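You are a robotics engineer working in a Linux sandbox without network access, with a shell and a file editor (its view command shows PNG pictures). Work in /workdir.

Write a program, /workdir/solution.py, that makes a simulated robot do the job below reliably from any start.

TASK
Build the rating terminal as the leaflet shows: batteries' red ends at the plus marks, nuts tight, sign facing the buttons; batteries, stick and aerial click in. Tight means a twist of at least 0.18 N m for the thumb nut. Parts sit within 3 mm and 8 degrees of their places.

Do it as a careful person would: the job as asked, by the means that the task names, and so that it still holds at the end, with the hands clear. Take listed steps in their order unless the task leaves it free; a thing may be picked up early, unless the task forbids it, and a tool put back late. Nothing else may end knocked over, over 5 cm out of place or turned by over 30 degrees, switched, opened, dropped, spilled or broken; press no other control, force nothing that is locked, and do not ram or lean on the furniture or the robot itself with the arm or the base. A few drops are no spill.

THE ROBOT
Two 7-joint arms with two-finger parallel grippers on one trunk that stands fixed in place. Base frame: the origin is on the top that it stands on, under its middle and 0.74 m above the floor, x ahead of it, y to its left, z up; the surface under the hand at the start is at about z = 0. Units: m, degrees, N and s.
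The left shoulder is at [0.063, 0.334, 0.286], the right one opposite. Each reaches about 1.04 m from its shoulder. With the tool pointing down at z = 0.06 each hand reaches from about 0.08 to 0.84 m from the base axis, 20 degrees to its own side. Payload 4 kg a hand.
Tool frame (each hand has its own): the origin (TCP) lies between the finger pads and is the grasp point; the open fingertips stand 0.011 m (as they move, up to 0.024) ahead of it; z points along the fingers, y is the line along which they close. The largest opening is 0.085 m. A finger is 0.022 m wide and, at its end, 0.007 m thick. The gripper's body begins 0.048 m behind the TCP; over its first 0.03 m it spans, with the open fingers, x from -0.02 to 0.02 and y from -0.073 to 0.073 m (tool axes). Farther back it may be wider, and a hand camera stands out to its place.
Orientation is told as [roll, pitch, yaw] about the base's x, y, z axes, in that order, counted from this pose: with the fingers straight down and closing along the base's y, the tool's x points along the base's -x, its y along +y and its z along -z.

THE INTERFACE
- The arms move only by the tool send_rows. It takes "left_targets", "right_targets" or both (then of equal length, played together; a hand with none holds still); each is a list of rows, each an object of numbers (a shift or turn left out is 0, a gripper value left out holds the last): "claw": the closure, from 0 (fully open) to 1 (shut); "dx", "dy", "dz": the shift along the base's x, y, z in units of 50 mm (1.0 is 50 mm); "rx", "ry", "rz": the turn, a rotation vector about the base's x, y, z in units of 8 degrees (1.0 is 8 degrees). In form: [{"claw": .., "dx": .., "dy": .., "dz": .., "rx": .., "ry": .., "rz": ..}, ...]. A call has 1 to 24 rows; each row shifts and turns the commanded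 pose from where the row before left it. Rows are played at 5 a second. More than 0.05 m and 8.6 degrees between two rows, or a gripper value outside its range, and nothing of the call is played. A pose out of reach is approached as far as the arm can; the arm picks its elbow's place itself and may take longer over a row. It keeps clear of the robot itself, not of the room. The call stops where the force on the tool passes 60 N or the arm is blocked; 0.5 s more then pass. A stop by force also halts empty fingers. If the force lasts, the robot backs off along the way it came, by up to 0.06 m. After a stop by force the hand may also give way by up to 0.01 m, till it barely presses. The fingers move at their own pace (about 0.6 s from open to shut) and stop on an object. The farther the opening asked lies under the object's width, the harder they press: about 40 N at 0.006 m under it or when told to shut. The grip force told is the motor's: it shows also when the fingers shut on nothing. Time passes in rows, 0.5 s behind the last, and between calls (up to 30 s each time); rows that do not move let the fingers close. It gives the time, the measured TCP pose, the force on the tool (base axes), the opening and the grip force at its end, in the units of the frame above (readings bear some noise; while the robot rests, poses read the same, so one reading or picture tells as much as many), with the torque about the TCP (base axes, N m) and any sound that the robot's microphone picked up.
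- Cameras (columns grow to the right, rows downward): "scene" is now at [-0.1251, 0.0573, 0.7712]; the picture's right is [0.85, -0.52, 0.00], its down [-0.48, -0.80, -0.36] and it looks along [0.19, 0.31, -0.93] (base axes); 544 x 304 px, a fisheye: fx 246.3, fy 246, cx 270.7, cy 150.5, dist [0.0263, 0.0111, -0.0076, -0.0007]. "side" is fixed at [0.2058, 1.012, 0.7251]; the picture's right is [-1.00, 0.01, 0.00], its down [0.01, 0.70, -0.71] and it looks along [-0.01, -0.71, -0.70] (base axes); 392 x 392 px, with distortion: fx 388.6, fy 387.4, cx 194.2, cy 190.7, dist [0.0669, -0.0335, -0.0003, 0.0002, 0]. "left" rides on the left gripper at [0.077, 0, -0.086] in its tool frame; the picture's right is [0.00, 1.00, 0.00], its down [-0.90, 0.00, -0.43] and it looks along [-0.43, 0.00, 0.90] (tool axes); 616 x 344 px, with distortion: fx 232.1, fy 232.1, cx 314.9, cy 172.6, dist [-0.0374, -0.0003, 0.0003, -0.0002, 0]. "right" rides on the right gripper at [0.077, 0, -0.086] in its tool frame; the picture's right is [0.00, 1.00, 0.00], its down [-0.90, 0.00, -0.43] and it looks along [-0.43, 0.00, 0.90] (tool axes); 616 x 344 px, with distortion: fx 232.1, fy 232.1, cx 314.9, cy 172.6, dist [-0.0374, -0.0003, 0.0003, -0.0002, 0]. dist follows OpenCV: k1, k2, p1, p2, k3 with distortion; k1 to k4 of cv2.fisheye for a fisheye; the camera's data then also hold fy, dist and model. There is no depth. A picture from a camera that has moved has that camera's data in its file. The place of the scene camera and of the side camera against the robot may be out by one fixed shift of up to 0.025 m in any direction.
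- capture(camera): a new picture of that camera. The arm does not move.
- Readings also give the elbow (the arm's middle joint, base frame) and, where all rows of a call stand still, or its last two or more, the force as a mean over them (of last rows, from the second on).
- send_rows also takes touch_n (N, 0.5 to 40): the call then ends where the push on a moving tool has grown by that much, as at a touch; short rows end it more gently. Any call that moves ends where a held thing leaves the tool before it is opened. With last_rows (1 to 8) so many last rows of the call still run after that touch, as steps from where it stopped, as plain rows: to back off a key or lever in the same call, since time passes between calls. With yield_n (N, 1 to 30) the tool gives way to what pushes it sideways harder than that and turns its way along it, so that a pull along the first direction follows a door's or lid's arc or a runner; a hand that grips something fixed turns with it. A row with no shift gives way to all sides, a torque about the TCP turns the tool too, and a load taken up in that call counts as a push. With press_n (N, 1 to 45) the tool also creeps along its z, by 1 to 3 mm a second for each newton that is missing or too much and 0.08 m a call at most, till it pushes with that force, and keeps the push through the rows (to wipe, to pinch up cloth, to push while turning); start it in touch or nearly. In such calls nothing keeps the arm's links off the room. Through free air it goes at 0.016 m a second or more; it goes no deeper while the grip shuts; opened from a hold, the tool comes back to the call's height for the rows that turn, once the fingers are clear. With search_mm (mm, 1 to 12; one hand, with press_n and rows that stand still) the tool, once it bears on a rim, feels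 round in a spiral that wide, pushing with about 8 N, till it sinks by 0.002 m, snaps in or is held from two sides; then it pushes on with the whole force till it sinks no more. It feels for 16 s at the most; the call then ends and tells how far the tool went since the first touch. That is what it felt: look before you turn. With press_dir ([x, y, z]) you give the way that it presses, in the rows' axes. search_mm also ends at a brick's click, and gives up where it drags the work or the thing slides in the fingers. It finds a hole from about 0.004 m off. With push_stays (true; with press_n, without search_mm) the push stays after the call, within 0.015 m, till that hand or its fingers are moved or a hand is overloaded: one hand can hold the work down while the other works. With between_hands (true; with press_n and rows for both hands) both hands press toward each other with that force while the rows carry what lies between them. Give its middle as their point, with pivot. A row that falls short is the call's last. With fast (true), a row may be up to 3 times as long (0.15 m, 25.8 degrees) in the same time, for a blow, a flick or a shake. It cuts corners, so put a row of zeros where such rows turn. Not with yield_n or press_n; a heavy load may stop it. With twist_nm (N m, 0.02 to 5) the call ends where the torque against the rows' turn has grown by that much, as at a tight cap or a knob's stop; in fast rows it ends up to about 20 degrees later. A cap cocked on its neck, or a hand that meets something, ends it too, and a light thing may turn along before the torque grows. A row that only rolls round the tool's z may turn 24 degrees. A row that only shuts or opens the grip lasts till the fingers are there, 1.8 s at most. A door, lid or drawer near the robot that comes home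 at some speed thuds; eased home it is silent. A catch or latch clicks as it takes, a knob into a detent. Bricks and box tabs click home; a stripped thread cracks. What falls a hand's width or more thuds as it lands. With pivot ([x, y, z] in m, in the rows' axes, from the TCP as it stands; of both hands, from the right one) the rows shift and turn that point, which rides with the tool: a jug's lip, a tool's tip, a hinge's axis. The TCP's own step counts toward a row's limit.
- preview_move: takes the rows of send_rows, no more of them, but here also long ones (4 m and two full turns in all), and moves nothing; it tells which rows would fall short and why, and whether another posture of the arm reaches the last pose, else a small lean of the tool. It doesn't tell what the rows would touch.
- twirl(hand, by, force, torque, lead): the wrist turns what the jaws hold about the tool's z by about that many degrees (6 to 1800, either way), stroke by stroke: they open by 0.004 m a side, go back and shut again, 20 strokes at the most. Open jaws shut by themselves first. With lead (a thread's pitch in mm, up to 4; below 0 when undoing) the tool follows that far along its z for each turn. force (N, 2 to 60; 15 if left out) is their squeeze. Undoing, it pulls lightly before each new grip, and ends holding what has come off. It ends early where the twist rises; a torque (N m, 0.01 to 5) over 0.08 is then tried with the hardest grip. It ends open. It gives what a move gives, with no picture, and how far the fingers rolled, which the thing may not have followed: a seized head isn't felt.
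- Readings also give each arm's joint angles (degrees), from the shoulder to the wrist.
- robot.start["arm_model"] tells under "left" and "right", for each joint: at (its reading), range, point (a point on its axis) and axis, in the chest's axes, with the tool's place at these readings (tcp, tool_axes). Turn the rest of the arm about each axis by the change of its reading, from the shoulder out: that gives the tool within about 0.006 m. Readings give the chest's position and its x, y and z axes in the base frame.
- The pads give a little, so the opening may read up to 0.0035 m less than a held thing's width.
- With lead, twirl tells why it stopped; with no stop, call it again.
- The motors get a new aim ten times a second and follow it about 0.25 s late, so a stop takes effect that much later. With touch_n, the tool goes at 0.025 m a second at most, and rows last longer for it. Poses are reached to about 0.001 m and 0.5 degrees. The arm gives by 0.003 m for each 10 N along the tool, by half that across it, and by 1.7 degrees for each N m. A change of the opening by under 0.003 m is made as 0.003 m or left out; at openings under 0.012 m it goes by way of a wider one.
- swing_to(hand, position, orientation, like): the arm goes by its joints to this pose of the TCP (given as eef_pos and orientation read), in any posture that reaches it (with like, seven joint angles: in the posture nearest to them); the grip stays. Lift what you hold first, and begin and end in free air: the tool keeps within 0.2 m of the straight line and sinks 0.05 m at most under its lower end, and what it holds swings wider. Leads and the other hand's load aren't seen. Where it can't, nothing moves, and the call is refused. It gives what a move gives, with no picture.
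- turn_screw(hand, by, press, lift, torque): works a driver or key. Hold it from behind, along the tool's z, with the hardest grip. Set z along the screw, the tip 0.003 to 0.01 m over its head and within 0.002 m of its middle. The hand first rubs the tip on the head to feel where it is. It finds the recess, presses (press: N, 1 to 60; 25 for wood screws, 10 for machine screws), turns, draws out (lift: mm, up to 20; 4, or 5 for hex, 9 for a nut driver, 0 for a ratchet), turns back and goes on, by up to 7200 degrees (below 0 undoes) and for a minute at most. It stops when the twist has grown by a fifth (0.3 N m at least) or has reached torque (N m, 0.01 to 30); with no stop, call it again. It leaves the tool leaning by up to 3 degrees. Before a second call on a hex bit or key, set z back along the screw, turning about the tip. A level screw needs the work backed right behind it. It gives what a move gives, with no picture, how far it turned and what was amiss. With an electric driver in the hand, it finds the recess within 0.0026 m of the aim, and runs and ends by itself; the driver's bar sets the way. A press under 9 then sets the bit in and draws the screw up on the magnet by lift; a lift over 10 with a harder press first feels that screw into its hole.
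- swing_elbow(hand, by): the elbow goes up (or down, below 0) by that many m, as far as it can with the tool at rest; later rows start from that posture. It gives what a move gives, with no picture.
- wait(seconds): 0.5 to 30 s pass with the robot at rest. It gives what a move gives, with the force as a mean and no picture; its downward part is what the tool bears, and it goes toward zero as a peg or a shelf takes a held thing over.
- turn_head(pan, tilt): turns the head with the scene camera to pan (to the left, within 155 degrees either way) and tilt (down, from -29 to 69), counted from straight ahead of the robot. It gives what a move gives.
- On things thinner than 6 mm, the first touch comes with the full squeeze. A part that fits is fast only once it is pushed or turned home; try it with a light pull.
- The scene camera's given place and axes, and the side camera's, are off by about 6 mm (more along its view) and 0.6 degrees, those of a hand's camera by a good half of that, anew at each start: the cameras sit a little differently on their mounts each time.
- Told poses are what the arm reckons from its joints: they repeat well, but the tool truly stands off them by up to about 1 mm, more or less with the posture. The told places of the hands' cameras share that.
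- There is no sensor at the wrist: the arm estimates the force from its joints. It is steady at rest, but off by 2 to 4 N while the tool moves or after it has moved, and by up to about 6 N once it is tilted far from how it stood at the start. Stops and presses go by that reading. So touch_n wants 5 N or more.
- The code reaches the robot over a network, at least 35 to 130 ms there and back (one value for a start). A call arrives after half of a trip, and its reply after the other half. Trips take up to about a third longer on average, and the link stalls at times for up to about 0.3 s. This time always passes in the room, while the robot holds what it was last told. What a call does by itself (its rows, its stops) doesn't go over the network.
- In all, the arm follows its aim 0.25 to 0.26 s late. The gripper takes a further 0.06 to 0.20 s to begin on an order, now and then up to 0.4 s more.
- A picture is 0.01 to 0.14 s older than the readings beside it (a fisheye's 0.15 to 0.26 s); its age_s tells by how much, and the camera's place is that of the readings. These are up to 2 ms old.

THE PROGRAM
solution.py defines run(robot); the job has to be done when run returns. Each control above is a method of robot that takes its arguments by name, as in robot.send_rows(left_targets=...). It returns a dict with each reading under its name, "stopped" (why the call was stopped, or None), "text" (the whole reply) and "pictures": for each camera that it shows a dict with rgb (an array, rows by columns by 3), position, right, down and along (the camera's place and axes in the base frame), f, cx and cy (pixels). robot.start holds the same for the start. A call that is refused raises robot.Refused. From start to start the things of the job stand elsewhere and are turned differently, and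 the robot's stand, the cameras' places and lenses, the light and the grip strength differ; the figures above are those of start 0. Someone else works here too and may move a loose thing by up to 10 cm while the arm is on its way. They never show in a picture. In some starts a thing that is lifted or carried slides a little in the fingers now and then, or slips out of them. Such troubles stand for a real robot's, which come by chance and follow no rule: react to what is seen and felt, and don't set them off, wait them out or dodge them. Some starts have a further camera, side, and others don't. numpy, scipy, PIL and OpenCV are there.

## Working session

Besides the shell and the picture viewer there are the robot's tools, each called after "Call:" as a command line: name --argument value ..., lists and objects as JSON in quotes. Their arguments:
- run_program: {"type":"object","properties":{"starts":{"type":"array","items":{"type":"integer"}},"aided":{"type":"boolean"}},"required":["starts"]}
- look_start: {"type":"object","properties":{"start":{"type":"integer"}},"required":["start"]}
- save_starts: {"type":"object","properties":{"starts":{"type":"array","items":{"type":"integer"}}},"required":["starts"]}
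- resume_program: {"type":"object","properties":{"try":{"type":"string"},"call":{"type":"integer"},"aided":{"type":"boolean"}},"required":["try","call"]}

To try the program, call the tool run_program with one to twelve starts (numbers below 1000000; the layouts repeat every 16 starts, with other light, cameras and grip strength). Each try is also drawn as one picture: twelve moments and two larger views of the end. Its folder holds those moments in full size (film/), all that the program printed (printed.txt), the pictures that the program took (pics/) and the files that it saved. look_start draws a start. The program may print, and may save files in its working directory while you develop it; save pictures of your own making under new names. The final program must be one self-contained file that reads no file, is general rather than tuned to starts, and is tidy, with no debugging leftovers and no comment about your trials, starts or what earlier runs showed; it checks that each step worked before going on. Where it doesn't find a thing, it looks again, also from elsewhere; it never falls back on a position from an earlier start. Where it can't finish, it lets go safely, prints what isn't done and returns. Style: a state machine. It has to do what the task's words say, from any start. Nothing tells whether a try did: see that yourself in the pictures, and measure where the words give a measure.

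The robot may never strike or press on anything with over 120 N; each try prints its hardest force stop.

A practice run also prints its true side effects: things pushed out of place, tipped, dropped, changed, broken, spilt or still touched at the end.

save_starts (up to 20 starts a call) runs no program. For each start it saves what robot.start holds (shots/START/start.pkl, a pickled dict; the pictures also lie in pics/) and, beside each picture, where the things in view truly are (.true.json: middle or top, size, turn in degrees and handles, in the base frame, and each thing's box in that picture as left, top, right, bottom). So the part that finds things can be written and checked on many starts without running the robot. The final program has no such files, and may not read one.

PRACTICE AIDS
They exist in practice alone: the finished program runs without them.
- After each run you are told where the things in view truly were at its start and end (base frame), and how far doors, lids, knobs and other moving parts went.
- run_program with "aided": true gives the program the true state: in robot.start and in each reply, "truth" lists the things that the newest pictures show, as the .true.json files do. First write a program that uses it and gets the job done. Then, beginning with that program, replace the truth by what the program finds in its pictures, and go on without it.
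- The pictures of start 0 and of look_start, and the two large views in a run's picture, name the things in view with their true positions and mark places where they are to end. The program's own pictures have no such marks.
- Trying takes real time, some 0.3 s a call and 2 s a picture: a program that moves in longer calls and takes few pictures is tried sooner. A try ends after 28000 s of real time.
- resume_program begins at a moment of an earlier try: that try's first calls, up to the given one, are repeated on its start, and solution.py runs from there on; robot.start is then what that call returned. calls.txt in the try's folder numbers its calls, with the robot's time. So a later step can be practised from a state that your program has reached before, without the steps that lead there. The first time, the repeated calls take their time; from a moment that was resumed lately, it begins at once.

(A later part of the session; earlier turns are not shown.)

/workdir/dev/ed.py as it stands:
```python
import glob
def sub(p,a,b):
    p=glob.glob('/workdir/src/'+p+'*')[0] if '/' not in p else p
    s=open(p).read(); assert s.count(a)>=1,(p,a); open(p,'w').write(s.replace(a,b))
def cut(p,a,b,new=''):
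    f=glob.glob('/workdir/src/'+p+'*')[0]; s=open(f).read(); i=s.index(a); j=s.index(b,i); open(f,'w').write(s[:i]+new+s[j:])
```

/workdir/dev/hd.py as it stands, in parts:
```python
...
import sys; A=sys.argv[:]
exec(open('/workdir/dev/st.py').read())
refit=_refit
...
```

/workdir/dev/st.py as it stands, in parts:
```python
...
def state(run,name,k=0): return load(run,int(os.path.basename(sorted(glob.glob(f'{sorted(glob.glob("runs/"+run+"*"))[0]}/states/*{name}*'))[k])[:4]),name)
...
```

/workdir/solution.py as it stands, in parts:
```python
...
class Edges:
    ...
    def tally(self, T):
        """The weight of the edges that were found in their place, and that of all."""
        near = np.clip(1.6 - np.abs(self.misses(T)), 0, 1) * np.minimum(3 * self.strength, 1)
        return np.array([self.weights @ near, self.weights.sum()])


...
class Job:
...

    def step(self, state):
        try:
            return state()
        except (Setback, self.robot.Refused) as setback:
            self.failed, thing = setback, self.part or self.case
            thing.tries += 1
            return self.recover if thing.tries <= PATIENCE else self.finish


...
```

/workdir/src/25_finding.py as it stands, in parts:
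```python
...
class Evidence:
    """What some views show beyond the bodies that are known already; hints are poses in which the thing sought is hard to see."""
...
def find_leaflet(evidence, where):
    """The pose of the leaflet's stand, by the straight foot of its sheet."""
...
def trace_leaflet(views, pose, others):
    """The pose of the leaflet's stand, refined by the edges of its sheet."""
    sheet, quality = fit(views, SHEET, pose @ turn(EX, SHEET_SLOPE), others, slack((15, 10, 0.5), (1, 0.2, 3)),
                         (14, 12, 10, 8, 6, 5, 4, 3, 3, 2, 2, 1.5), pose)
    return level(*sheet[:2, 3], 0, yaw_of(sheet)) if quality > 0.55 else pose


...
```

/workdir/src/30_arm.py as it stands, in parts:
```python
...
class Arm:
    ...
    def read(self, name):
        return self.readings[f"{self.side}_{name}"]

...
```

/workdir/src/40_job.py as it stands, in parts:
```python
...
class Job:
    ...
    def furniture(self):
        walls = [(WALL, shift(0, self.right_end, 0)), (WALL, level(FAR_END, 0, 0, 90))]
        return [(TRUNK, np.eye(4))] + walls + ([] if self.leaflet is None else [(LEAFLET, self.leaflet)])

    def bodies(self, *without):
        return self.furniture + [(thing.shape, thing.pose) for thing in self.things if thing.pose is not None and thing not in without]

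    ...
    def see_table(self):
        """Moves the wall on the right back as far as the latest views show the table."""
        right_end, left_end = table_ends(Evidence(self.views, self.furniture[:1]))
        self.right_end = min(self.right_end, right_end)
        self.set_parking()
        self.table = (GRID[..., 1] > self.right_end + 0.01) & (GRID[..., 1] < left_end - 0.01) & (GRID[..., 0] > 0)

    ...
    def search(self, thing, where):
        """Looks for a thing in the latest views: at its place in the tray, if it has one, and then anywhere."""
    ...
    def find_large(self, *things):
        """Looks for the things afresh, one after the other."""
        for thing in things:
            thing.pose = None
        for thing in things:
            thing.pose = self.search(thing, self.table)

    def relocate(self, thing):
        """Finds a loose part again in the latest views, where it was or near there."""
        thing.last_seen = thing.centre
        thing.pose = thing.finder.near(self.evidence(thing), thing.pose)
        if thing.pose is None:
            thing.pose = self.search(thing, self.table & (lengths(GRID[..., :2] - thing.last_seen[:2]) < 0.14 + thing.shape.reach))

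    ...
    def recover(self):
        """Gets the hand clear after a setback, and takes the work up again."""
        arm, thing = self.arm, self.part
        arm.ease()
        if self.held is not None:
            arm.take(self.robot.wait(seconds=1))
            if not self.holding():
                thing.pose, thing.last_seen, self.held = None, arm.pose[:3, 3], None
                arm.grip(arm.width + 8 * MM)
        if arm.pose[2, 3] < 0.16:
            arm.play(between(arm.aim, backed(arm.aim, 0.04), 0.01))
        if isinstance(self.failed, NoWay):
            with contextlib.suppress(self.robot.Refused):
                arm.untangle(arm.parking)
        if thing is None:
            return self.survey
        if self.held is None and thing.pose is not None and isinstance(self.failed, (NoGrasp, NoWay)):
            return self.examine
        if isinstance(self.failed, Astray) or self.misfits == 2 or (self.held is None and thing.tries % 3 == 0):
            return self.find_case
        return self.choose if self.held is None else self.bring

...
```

```bash
cd /workdir; grep -n "on_plane" src/*.py dev/*.py | cut -c1-140; grep -n "def on_plane" -B2 -A7 src/*.py; cat src/25_finding.py | sed -n 1,318p
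```

```text
src/20_vision.py:99:    def on_plane(self, pixels, z):
dev/l1.py:3:A=v.on_plane(f(390,591),0); B=v.on_plane(f(116,633),0); print(A,B,length(A-B),v.on_plane(f(409,706),0))
src/20_vision.py-97-        return unit(np.concatenate([xy, np.ones_like(xy[..., :1])], -1)) @ self.camera[:3, :3].T
src/20_vision.py-98-
src/20_vision.py:99:    def on_plane(self, pixels, z):
src/20_vision.py-100-        rays = self.rays(pixels)
src/20_vision.py-101-        return self.eye + rays * ((z - self.eye[2]) / np.minimum(rays[..., 2:], -1e-3))
src/20_vision.py-102-
src/20_vision.py-103-    def inside(self, pixels, margin):
src/20_vision.py-104-        return np.all((pixels > margin) & (pixels < np.array(self.rgb.shape[1::-1]) - 1 - margin), -1)
src/20_vision.py-105-
src/20_vision.py-106-    def sample(self, pixels):


# --------------------------------------------------------------------------- finding things

CELL = 0.004
GRID = np.stack(np.meshgrid(np.arange(-0.06, 0.7, CELL), np.arange(-0.8, 1.12, CELL), [0.0], indexing="ij"), -1)[:, :, 0]


def lookup(image, pixels, outside):
    pixels = np.asarray(pixels, np.float32)
    return cv2.remap(image, pixels[..., 0], pixels[..., 1], cv2.INTER_LINEAR, borderValue=outside)


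class Evidence:
    """What some views show beyond the bodies that are known already; hints are poses in which the thing sought is hard to see."""

    def __init__(self, views, known, hints=()):
        self.views, self.known, self.hints = views, known, hints
        self.depths, self.expected, self.maps = [], [], {}
        for view in views:
            rows, columns = view.rgb.shape[:2]
            pixels = np.stack(np.meshgrid(np.arange(0.5, columns, 2), np.arange(0.5, rows, 2)), -1)
            bodies, rays = known + view.hiding, view.rays(pixels.reshape(-1, 2))
            depth, colour, owner = cast(bodies, view.eye, rays)
            height = np.where(owner < 0, 0, view.eye[2] + np.minimum(depth, 9) * rays[:, 2]).reshape(pixels.shape[:2])
            depth[np.isin(owner, unseen(bodies))] = 0
            depth = cv2.erode(depth.reshape(pixels.shape[:2]).astype(np.float32), np.ones((2, 2), np.uint8))
            self.depths.append(cv2.resize(depth, (columns, rows), interpolation=cv2.INTER_NEAREST))
            self.expected.append(tones(colour.reshape(*pixels.shape[:2], 3).astype(np.float32)))
            self.expected[-1]["black"][np.hypot(*np.gradient(height)) > 0.3 * MM] = 1  # a side may be in deep shade

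    def map(self, tone):
        """For each view: 1 where it has the tone unexpectedly, -1 where it lacks it, 0 where that tells nothing."""
        if tone not in self.maps:
            self.maps[tone] = []
            for view, expected in zip(self.views, self.expected):
                usual = cv2.resize(cv2.dilate(expected[tone], np.ones((3, 3), np.uint8)), view.rgb.shape[1::-1])
                printed = 0.7 * view.tones["white"] if tone in HUES else 0
                if tone == "blue":  # the sign's print blurs to all sorts of colours
                    printed = np.maximum(printed, 1.1 * cv2.dilate(view.tones[tone], np.ones((17, 17), np.uint8)) * view.tones["any"])
                self.maps[tone].append(np.minimum(2 * view.tones[tone] - 1 + printed, 1 - usual).astype(np.float32))
        return self.maps[tone]

    def ballots(self, points, tone):
        """For each view: whether it sees the points, and its vote (-1 to 1) for the tone there."""
        for view, depth, image in zip(self.views, self.depths, self.map(tone)):
            pixels = view.project(points)
            seen = lookup(depth, pixels, 0) > 0.985 * lengths(points - view.eye) - 2 * MM
            yield seen, lookup(image, pixels, 0) * seen

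    def votes(self, points, tone):
        """The sum of the views' votes for this tone at each point, and how many see the point."""
        seen, votes = zip(np.zeros((2, *points.shape[:-1])), *self.ballots(points, tone))
        return np.sum(votes, 0), np.sum(seen, 0)

    def plan(self, tone, z, where):
        """The votes for a tone over the table's grid at height z, within a mask."""
        rows, columns = (slice(hits.min(), hits.max() + 1) for hits in np.nonzero(where))
        total, count = self.votes(GRID[rows, columns] + z * EZ, tone)
        plan = np.zeros(where.shape, np.float32)
        plan[rows, columns] = total / (count + 0.5)
        return plan * where

    def backing(self, shape, poses):
        """For each pose of a small shape: how well (-1 to 1) the views show its paints, and by how many pixels."""
        total, whole = np.zeros((2, len(poses)))
        for tone, points, areas, shows in shape.tinted:
            world = points @ poses[:, :3, :3].transpose(0, 2, 1) + poses[:, None, :3, 3]
            for view, (seen, votes) in zip(self.views, self.ballots(world, tone)):
                eyes = np.einsum("nij,ni->nj", poses[:, :3, :3], view.eye - poses[:, :3, 3])
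                facing = np.maximum(eyes @ areas.T - (points * areas).sum(1), 0) * shows[(eyes @ BEARINGS.T).argmax(1)]
                pixels = facing * view.f[0] ** 2 / lengths(view.eye - world) ** 3
                total, whole = total + (pixels * votes).sum(1), whole + (pixels * seen).sum(1)
        return total / (whole + 20), total

    def cover(self, shape, T):
        """Like backing, for one pose but pixel by pixel."""
        total = whole = 0
        for index, view in enumerate(self.views):
            corners = view.project(carry(T, shape.corners))
            (u0, v0), (u1, v1) = np.clip([corners.min(0), corners.max(0) + 1], 0, view.rgb.shape[1::-1]).astype(int)
            u, v = (axis.ravel() for axis in np.meshgrid(np.arange(u0, u1), np.arange(v0, v1)))
            depth, colour, owner = cast([(shape, T)], view.eye, view.rays(np.c_[u, v]))
            seen = (owner == 0) & (self.depths[index][v, u] > 0.985 * depth - 2 * MM)
            for tone, *_ in shape.tinted:
                painted = seen & (lengths(unit(colour) - unit(PAINTS[tone])) < 1e-3)
                total, whole = total + self.map(tone)[index][v, u] @ painted, whole + painted.sum()
        return total / (whole + 20), total

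    def around(self, point, count=3):
        """The same, from the nearest views that have the point in plain sight."""
        sights = sorted((length(point - view.eye), index) for index, view in enumerate(self.views)
                        if lookup(self.depths[index], view.project(point[None, None]), 0) > 0 and view.inside(view.project(point), 12))
        part = copy.copy(self)
        part.views, part.depths, part.expected = ([items[index] for _, index in sights[:count]]
                                                  for items in (self.views, self.depths, self.expected))
        part.maps = {}
        return part


def table_ends(evidence):
    """How far along y the table's wood is seen to go, to the right and to the left."""
    total, count = evidence.votes(GRID[15:165:3], "any")
    bare = (total < 0).sum(0) > 0.15 * (count > 0).sum(0) + 1
    y = GRID[0, :, 1]
    return y[~bare & (y < -0.3)].max(initial=y[0]), y[~bare & (y > 0.65)].min(initial=y[-1])


def rectangles(plan, size, count):
    """The likeliest level poses (x, y, yaw up to a half turn) of a rectangle of votes that has others around it."""
    reach = int(np.hypot(*size) / 2 / CELL) + 6
    offsets = np.stack(np.meshgrid(*[np.arange(-reach, reach + 1) * CELL] * 2, [0.0], indexing="ij"), -1)[:, :, 0]
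    yaws, scores = np.arange(0, 180, 3.0), []
    for yaw in yaws:
        beyond = (np.abs(carry(turn(EZ, -yaw), offsets)[..., :2]) - np.divide(size, 2)).max(-1)
        inside, rim = ramp(-beyond, 0, CELL / 2), np.clip(-beyond / CELL, -1, 1) * (np.abs(beyond) < 4 * CELL)
        scores.append(cv2.filter2D(plan, -1, inside / inside.sum() / 2 + rim / np.abs(rim).sum(), borderType=cv2.BORDER_CONSTANT))
    scores = np.array(scores)
    for _ in range(count):
        k, i, j = np.unravel_index(scores.argmax(), scores.shape)
        if scores[k, i, j] > 0.35:
            yield level(*GRID[i, j], yaws[k])
        scores[np.abs(wrap(2 * (yaws - yaws[k]))) < 30, max(i - 5, 0):i + 6, max(j - 5, 0):j + 6] = 0


def find_leaflet(evidence, where):
    """The pose of the leaflet's stand, by the straight foot of its sheet."""
    plan = evidence.plan("any", 0, where & (GRID[..., 0] > 0.36))
    plan = np.clip(2.5 * plan + 1.1, -1, 1) * (np.abs(plan) > 0.01)
    for spot in rectangles(plan, (0.43, 0.044), 1):
        return spot @ turn(EZ, 180 * (spot[0, 1] < 0)) @ shift(0, -0.024, 0)
    return None


def trace_leaflet(views, pose, others):
    """The pose of the leaflet's stand, refined by the edges of its sheet."""
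    sheet, quality = fit(views, SHEET, pose @ turn(EX, SHEET_SLOPE), others, slack((15, 10, 0.5), (1, 0.2, 3)),
                         (14, 12, 10, 8, 6, 5, 4, 3, 3, 2, 2, 1.5), pose)
    return level(*sheet[:2, 3], 0, yaw_of(sheet)) if quality > 0.55 else pose


def trace_held(view, shape, expected, others, leeway, pinch):
    """The pose of a part in the fingers and the share of its edges that match; it may have turned or slid down in them."""
    def painted(T):
        return evidence.cover(shape, T)[1]

    evidence = Evidence([view], others)
    pose, quality = refit([view], shape, expected, others, leeway, pinch)
    slid = max((moved(expected, -drop * MM * EZ) for drop in range(0, 45, 4)), key=painted)
    if quality < 0.65 or painted(slid) > 1.15 * painted(pose) + 20:
        for start in [expected] + [slid] * (apart(slid, expected)[0] > 5 * MM):
            other, better = refit([view], shape, start, others, slack((3, 0.6, 3), (4, 12, 4)), pinch)
            differs = lengths(view.project(carry(other, shape.corners)) - view.project(carry(pose, shape.corners))).max() > 4
            margin = 0 if painted(other) > 1.15 * painted(pose) + 20 else 0.15
            if differs and better > max(quality + margin, 0.7) and painted(other) >= painted(pose):
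                pose, quality = other, better
    return pose, quality


def levels(bodies, spot):
    """The heights that something could rest on around a spot."""
    eye = np.r_[spot[:2], 1.0]
    points = np.concatenate([[spot], ring(spot, 0.012, 0.012)[0], ring(spot, 0.024, 0.024)[0]])
    rays = unit(points - eye)
    heights = np.round(1 + cast(bodies, eye, rays)[0] * rays[:, 2], 3)
    values, counts = np.unique(heights[heights < 0.06], return_counts=True)
    return values[np.argsort(-counts)[:2]] if len(values) else [0.0]


def resting(shape, attitude, spot, z):
    """The pose with this attitude that has the shape's brightest part over spot and its lowest point at z."""
    origin = np.r_[spot[:2], 0] - carry(attitude, shape.tinted[-1][1].mean(0))
    return moved(attitude, np.r_[origin[:2], z - carry(attitude, shape.corners)[:, 2].min()])


class Flat:
    """How a large flat thing is found: by its tone, at one of the heights, within a leeway.

    A thing whose pattern repeats along its length with some pitch is also tried one step to either side.
    Small things that usually stand on it, given as contents with their poses, speak for a pose that has them in view.
    """

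    def __init__(self, shape, tone, heights, leeway, pitch=0, contents=()):
        self.shape, self.tone, self.heights, self.leeway, self.contents = shape, tone, heights, leeway, contents
        self.steps = sorted({-pitch, 0, pitch})

    def refine(self, evidence, pose):
        views = evidence.around(carry(pose, self.shape.middle)).views or evidence.views[-2:]
        if any(view.mount is NOMINAL_MOUNT for view in views):  # the views do not agree while their camera's place is not known
            fits = [fit([view], self.shape, pose, evidence.known, slack((6, 6, 4), (0.5, 0.5, 3)), (12, 10, 8, 6, 5, 4, 3, 3, 2, 2, 1.5))
                    for view in views]
            fits = [(moved(T, (pose[2, 3] - T[2, 3]) * EZ), quality - 0.15) for T, quality in fits]
        else:
            fits = [fit(views, self.shape, pose @ shift(step, 0, 0), evidence.known, self.leeway, (8, 6, 5, 4, 3, 3, 2, 2, 1.5))
                    for step in self.steps]
        pose, quality = max(fits, key=lambda found: found[1])
        return pose, quality + sum(0.1 * max(evidence.backing(shape, [pose] @ home)[0][0], 0) for shape, home in self.contents)

    def near(self, evidence, pose):
        """Its pose if it is about where it was, else None."""
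        pose, quality = self.refine(evidence, pose)
        return pose if quality > 0.55 else None

    def spots(self, evidence, where):
        """The level poses within the mask at which its outline would be filled with its tone, the likeliest first."""
        return rectangles(evidence.plan(self.tone, self.heights[0] + 0.01, where), (self.shape.hi - self.shape.lo)[:2], 3)

    def find(self, evidence, where):
        """Its pose if it lies within the mask, else None."""
        best, pose = 0.4, None
        for spot in self.spots(evidence, where):
            for z, flip in itertools.product(self.heights, (0, 180)):
                T, quality = self.refine(evidence, spot @ level(0, 0, z, flip))
                if quality > best:
                    best, pose = quality, T
            if best > 0.55:
                break
        return pose


Finding = collections.namedtuple("Finding", "score merit usual pose")


class Small:
    """How a small painted thing is found.

    rests are the ways it can lie: (axis, degrees about it, how usual that is, mm that it sinks into a hole).
    """

    def __init__(self, shape, rests):
        self.shape = shape
        self.ways = [(turn(EZ, yaw) @ turn(axis, degrees), usual, sum(sunk) * MM) for axis, degrees, usual, *sunk in rests
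                     for yaw in ([0] if shape.round.all() and degrees % 180 == 0 else range(0, 360, 15))]

    def traced(self, evidence, pose):
        """The pose shifted to where the views have its edges, and how well they match there."""
        shifts = np.array([(x, y, 0) for x in range(-6, 7) for y in range(-6, 7) if x * x + y * y < 40]) * 1.1 * MM
        matches = [Edges(view, self.shape, pose, evidence.known + view.hiding) for view in evidence.views]
        support = sum(edges.support(pose, shifts) for edges in matches) / (sum(edges.weights.sum() for edges in matches) + 10)
        return moved(pose, shifts[support.argmax()]), support.max()

    def guesses(self, evidence, spot):
        """The ways of lying near a spot that the views back best, by its paint or by its edges, and how usual they are."""
        ways = [(resting(self.shape, attitude, spot, z - sunk), usual) for z in levels(evidence.known, spot)
                for attitude, usual, sunk in self.ways if z >= sunk]
        poses, usual = (np.array(column) for column in zip(*ways))
        for step, share in ((6 * MM, 0.3), (4 * MM, 0.45), (2 * MM, 0.6)):
            tried = np.array([shift(x * step, y * step, 0) for x in (-1, 0, 1) for y in (-1, 0, 1)])[None] @ poses[:, None]
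            scores = evidence.backing(self.shape, tried.reshape(-1, 4, 4))[1].reshape(len(poses), -1)
            if scores.max() <= 0:
                return []
            keep = scores.max(1) > share * scores.max()
            poses, usual = tried[keep, scores.argmax(1)[keep]], usual[keep]
        painted = scores.max(1)[keep] * usual
        traced, supports = zip(*(self.traced(evidence, pose) for pose in poses))
        return ([(traced[k], usual[k]) for k in np.argsort(-usual * supports)[:8]]
                + [(poses[k], usual[k]) for k in {*np.argsort(-painted)[:3], np.lexsort((painted, usual))[-1]}])

    def credit(self, evidence, pose):
        """What else speaks for a pose, as a factor."""
        return 1

    def confirm(self, evidence, guesses):
        """The best of the guesses, refined by its edges but not sunk into the table, and its merit (0 to 1)."""
        def judged(usual, T, quality):
            inner = carry(T, (self.shape.corners + self.shape.middle) / 2)
            if np.mean(np.min([shape.gap(carry(inverse(pose), inner)) for shape, pose in known], 0) < -1.5 * MM) > 0.35:
                return Finding(-np.inf, 0, usual, T)
            share, pixels = evidence.cover(self.shape, T)
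            return Finding(usual * pixels * (0.5 + quality) * self.credit(evidence, T), (quality + share) / 2, usual, T)

        views, known = evidence.views, evidence.known
        found = [judged(usual, *fit(views, self.shape, T, known, slack((4, 4, 0.8), (1.5, 1.5, 8)), (4, 3, 3, 2, 2, 1.5)))
                 for T, usual in guesses if views and evidence.backing(self.shape, T[None])[0][0] > -0.2]
        for _, _, usual, T in sorted(found, key=lambda finding: -finding.score)[:2]:
            found.append(judged(usual, *refit(views, self.shape, T, known, slack((2, 2, 0.5), (1, 1, 8)))))
            found.append(judged(0.88 * usual, *fit(views, self.shape, T, known, slack(4, 12), (5, 4, 4, 3, 3, 3, 2, 2, 1.5))))
        if not found:
            return None, 0
        best = max(found, key=lambda finding: finding.score)
        return moved(best.pose, max(0, -carry(best.pose, self.shape.corners)[:, 2].min()) * EZ), best.merit

    def at(self, evidence, spot, *more):
        evidence = evidence.around(spot)
        hinted = [(pose, 1.6) for pose in evidence.hints if length(pose[:3, 3] - spot) < 1.5 * self.shape.reach]
        return self.confirm(evidence, self.guesses(evidence, spot) + hinted + list(more))

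    def near(self, evidence, pose):
        """Its pose if it is about where it was, else None."""
        pose, merit = self.at(evidence, carry(pose, self.shape.tinted[-1][1].mean(0)), (pose, 0.93))
        return pose if merit > 0.45 else None

    def spots(self, evidence, where):
        """The places within the mask that show its paint, the likeliest first."""
        tone, points = self.shape.tinted[-1][:2]
        thinnest, middling, _ = np.sort(np.ptp(points, axis=0))
        size = int(np.clip(0.7 * min(middling, 3 * thinnest) / CELL, 2, 5))
        heights = (0.007, 0.02, 0.033, 0.046)
        plans = np.array([cv2.blur(plan - ~where, (size, size)) * (1 + cv2.GaussianBlur(plan.clip(0), (0, 0), 0.3 * middling / CELL))
                          for plan in (evidence.plan(tone, z, where) for z in heights)])
        for _ in range(6):
            k, i, j = np.unravel_index(plans.argmax(), plans.shape)
            if plans[k, i, j] > 0:
                yield GRID[i, j] + heights[k] * EZ
            plans[:, max(i - 4, 0):i + 5, max(j - 4, 0):j + 5] = -1

    def find(self, evidence, where):
        """Its pose if it lies within the mask, else None."""
        pose, best = None, 0.35
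        for spot in self.spots(evidence, where):
            T, merit = self.at(evidence, spot)
            if merit > best:
                pose, best = T, merit
            if best > 0.6:
                break
        return pose
```

```bash
cd /workdir; cat > /tmp/e.py <<'E'
exec(open('dev/ed.py').read())
cut('20',"    def on_plane","    def inside")
sub('40',"""        if thing is None:
            return self.survey
""","""        if thing is None:
            return self.find_case if self.sign.fitted else self.survey
""")
E
python /tmp/e.py; cat > /tmp/b.py <<'E'
exec(open('/workdir/dev/st.py').read())
import traceback
job=state('047_start116','choose',4)
for t in job.things:
    job.views=[]; p=t.pose
    for name,f in (('relocate',lambda:job.relocate(t)),('search',lambda:job.search(t,job.table))):
        t.pose=p
        try: f(); r='ok'
        except Exception as e: r=repr(e)[:80]
        if r!='ok': print(t.name,name,r)
    t.pose=p
job.views=[]
for f in (lambda:job.see_table(),lambda:find_leaflet(Evidence([],job.bodies()),job.table),lambda:trace_leaflet([],job.leaflet,job.furniture[:1]),lambda:job.find_large(job.tray)):
    try: f(); print('ok')
    except Exception as e: print(repr(e)[:80])
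E
python /tmp/b.py; sed -n '/^def fit/,/^def calibrate/p' src/20_vision.py
```

```text
tray relocate TypeError('cannot unpack non-iterable int object')
case relocate TypeError('cannot unpack non-iterable int object')
switch board relocate TypeError('cannot unpack non-iterable int object')
face plate relocate TypeError('cannot unpack non-iterable int object')
ok
ok
TypeError('cannot unpack non-iterable int object')
ok
def fit(views, shape, T, others, leeway, spans, about=None, expected=None):
    """Refines a body's pose by its edges; gives the pose and the share of its edges that match.

    leeway is how far it may be from the expected pose, in the frame `about` (the base's axes
    at its middle by default); spans are the search widths in pixels, pass by pass.
    """
    expected = T if expected is None else expected
    about = frame(None, carry(expected, shape.middle)) if about is None else about
    tool_slack = TOOL_SLACK if len(views) > 1 else NO_SLACK
    for number, span in enumerate(spans):
        if number % 3 == 0:
            matches = [Edges(view, shape, T, others + view.hiding) for view in views]
        system = np.zeros((6, 7))
        for edges in matches:
            edges.seek(T, span)
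            system += edges.equations(T, edges.slopes(T, about), span, tool_slack)
        strayed = to_twist(inverse(about) @ T @ inverse(expected) @ about)
        step = -np.linalg.solve(system[:, :6] + np.diag(leeway ** -2.0), system[:, 6] + strayed / leeway ** 2)
        T = about @ from_twist(step) @ inverse(about) @ T
    found, wanted = sum(edges.tally(T) for edges in matches)
    return T, found / (wanted + 3)


def refit(views, shape, T, others, leeway, about=None):
    """Like fit, but where that matches badly it also starts from around the expected pose."""
    about = frame(None, carry(T, shape.middle)) if about is None else about
    spans = (6, 5, 4, 3, 3, 2, 2, 1.5)
    pose, quality = fit(views, shape, T, others, leeway, spans, about)
    wide = np.diag(leeway)[leeway * np.r_[1, 1, 1, [shape.reach] * 3] > 0.9 * MM]
    for size, twist in itertools.product((1, -1, 2, -2, 3.5, -3.5), wide):
        if quality < 0.65:
            start = about @ from_twist(size * twist) @ inverse(about) @ T
            other, better = fit(views, shape, start, others, leeway, spans, about, T)
            if better > max(quality + 0.12, 0.5):
                pose, quality = other, better
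    return pose, quality


def fit_mount(views, shape, expected, others, mount):
    """Refines the camera's place on the hand by the edges of a body and of the fingers.

    Gives that place, the body's pose and the share of the edges that match.
    """
    prior = np.eye(12)
    prior[6:9, 9:] = np.cross(np.eye(3), mount[:3, 3]).T
    prior /= np.r_[slack((20, 20, 1.5), (0.1, 0.1, 20)), slack(4, 0.5)][:, None]
    T, about = expected, frame(None, expected[:3, 3])
    for span in (14, 12, 10, 9, 8, 7, 6, 5, 4, 4, 3, 3, 2, 2, 1.5, 1.5):
        system, tally = np.zeros((12, 13)), 0
        for view in views:
            view.mount = mount
            edges = Edges(view, shape, T, others + view.hiding)
            edges.seek(T, span)
            system += edges.equations(T, np.hstack([edges.slopes(T, about), -edges.slopes(T, view.tool)]), span, TOOL_SLACK)
            fingers = Edges(view, finger_shape(view.width, matched=True), view.tool, [(shape, T)] + others)
            fingers.seek(view.tool, span)
            system[6:, 6:] += fingers.equations(view.tool, -fingers.slopes(view.tool, view.tool), span, slack(0.2, 0.3))
            tally += np.array([edges.tally(T), fingers.tally(view.tool)])
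        strayed = np.r_[to_twist(inverse(about) @ T @ inverse(expected) @ about),
                        mount[:3, 3] - NOMINAL_MOUNT[:3, 3], to_twist(mount @ inverse(NOMINAL_MOUNT))[3:]]
        step = -np.linalg.solve(system[:, :12] + prior.T @ prior, system[:, 12] + prior.T @ (np.diag(prior) * strayed))
        T, mount = about @ from_twist(step[:6]) @ inverse(about) @ T, from_twist(step[6:]) @ mount
    return mount, T, (tally[:, 0] / (tally[:, 1] + 3)) @ (0.7, 0.3)


def calibrate(views, shape, T, others):
```

```bash
cd /workdir; cat > /tmp/e.py <<'E'
exec(open('dev/ed.py').read())
sub('20',"    found, wanted = sum(edges.tally(T) for edges in matches)\n","    found, wanted = sum((edges.tally(T) for edges in matches), np.zeros(2))\n")
sub('40',"""    def step(self, state):
        try:
            return state()
        except (Setback, self.robot.Refused) as setback:
""","""    def step(self, state):
        \"\"\"Runs a state. A failed check, a refused call or a measurement that has no solution leads to recovery.\"\"\"
        try:
            return state()
        except (Setback, self.robot.Refused, ValueError) as setback:
""")
E
python /tmp/e.py; python /tmp/b.py; cat src/[0-4]*.py > solution.py; python -m py_compile solution.py; rm -rf __pycache__ /tmp/src_bak14; cp -r src /tmp/src_bak14; cp solution.py /tmp/final1.py; tail -18 solution.py; rm -rf runs/043_*/pics runs/044_*/pics
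```

```text
ok
ok
ok
ok
        undone = [thing.name for thing in self.parts if not thing.fitted]
        print(f"Not done: {', '.join(undone)} ({self.failed})." if undone else "The terminal is built.")

    def step(self, state):
        """Runs a state. A failed check, a refused call or a measurement that has no solution leads to recovery."""
        try:
            return state()
        except (Setback, self.robot.Refused, ValueError) as setback:
            self.failed, thing = setback, self.part or self.case
            thing.tries += 1
            return self.recover if thing.tries <= PATIENCE else self.finish


def run(robot):
    job = Job(robot)
    state = job.rise
    while state is not None:
        state = job.step(state)
```

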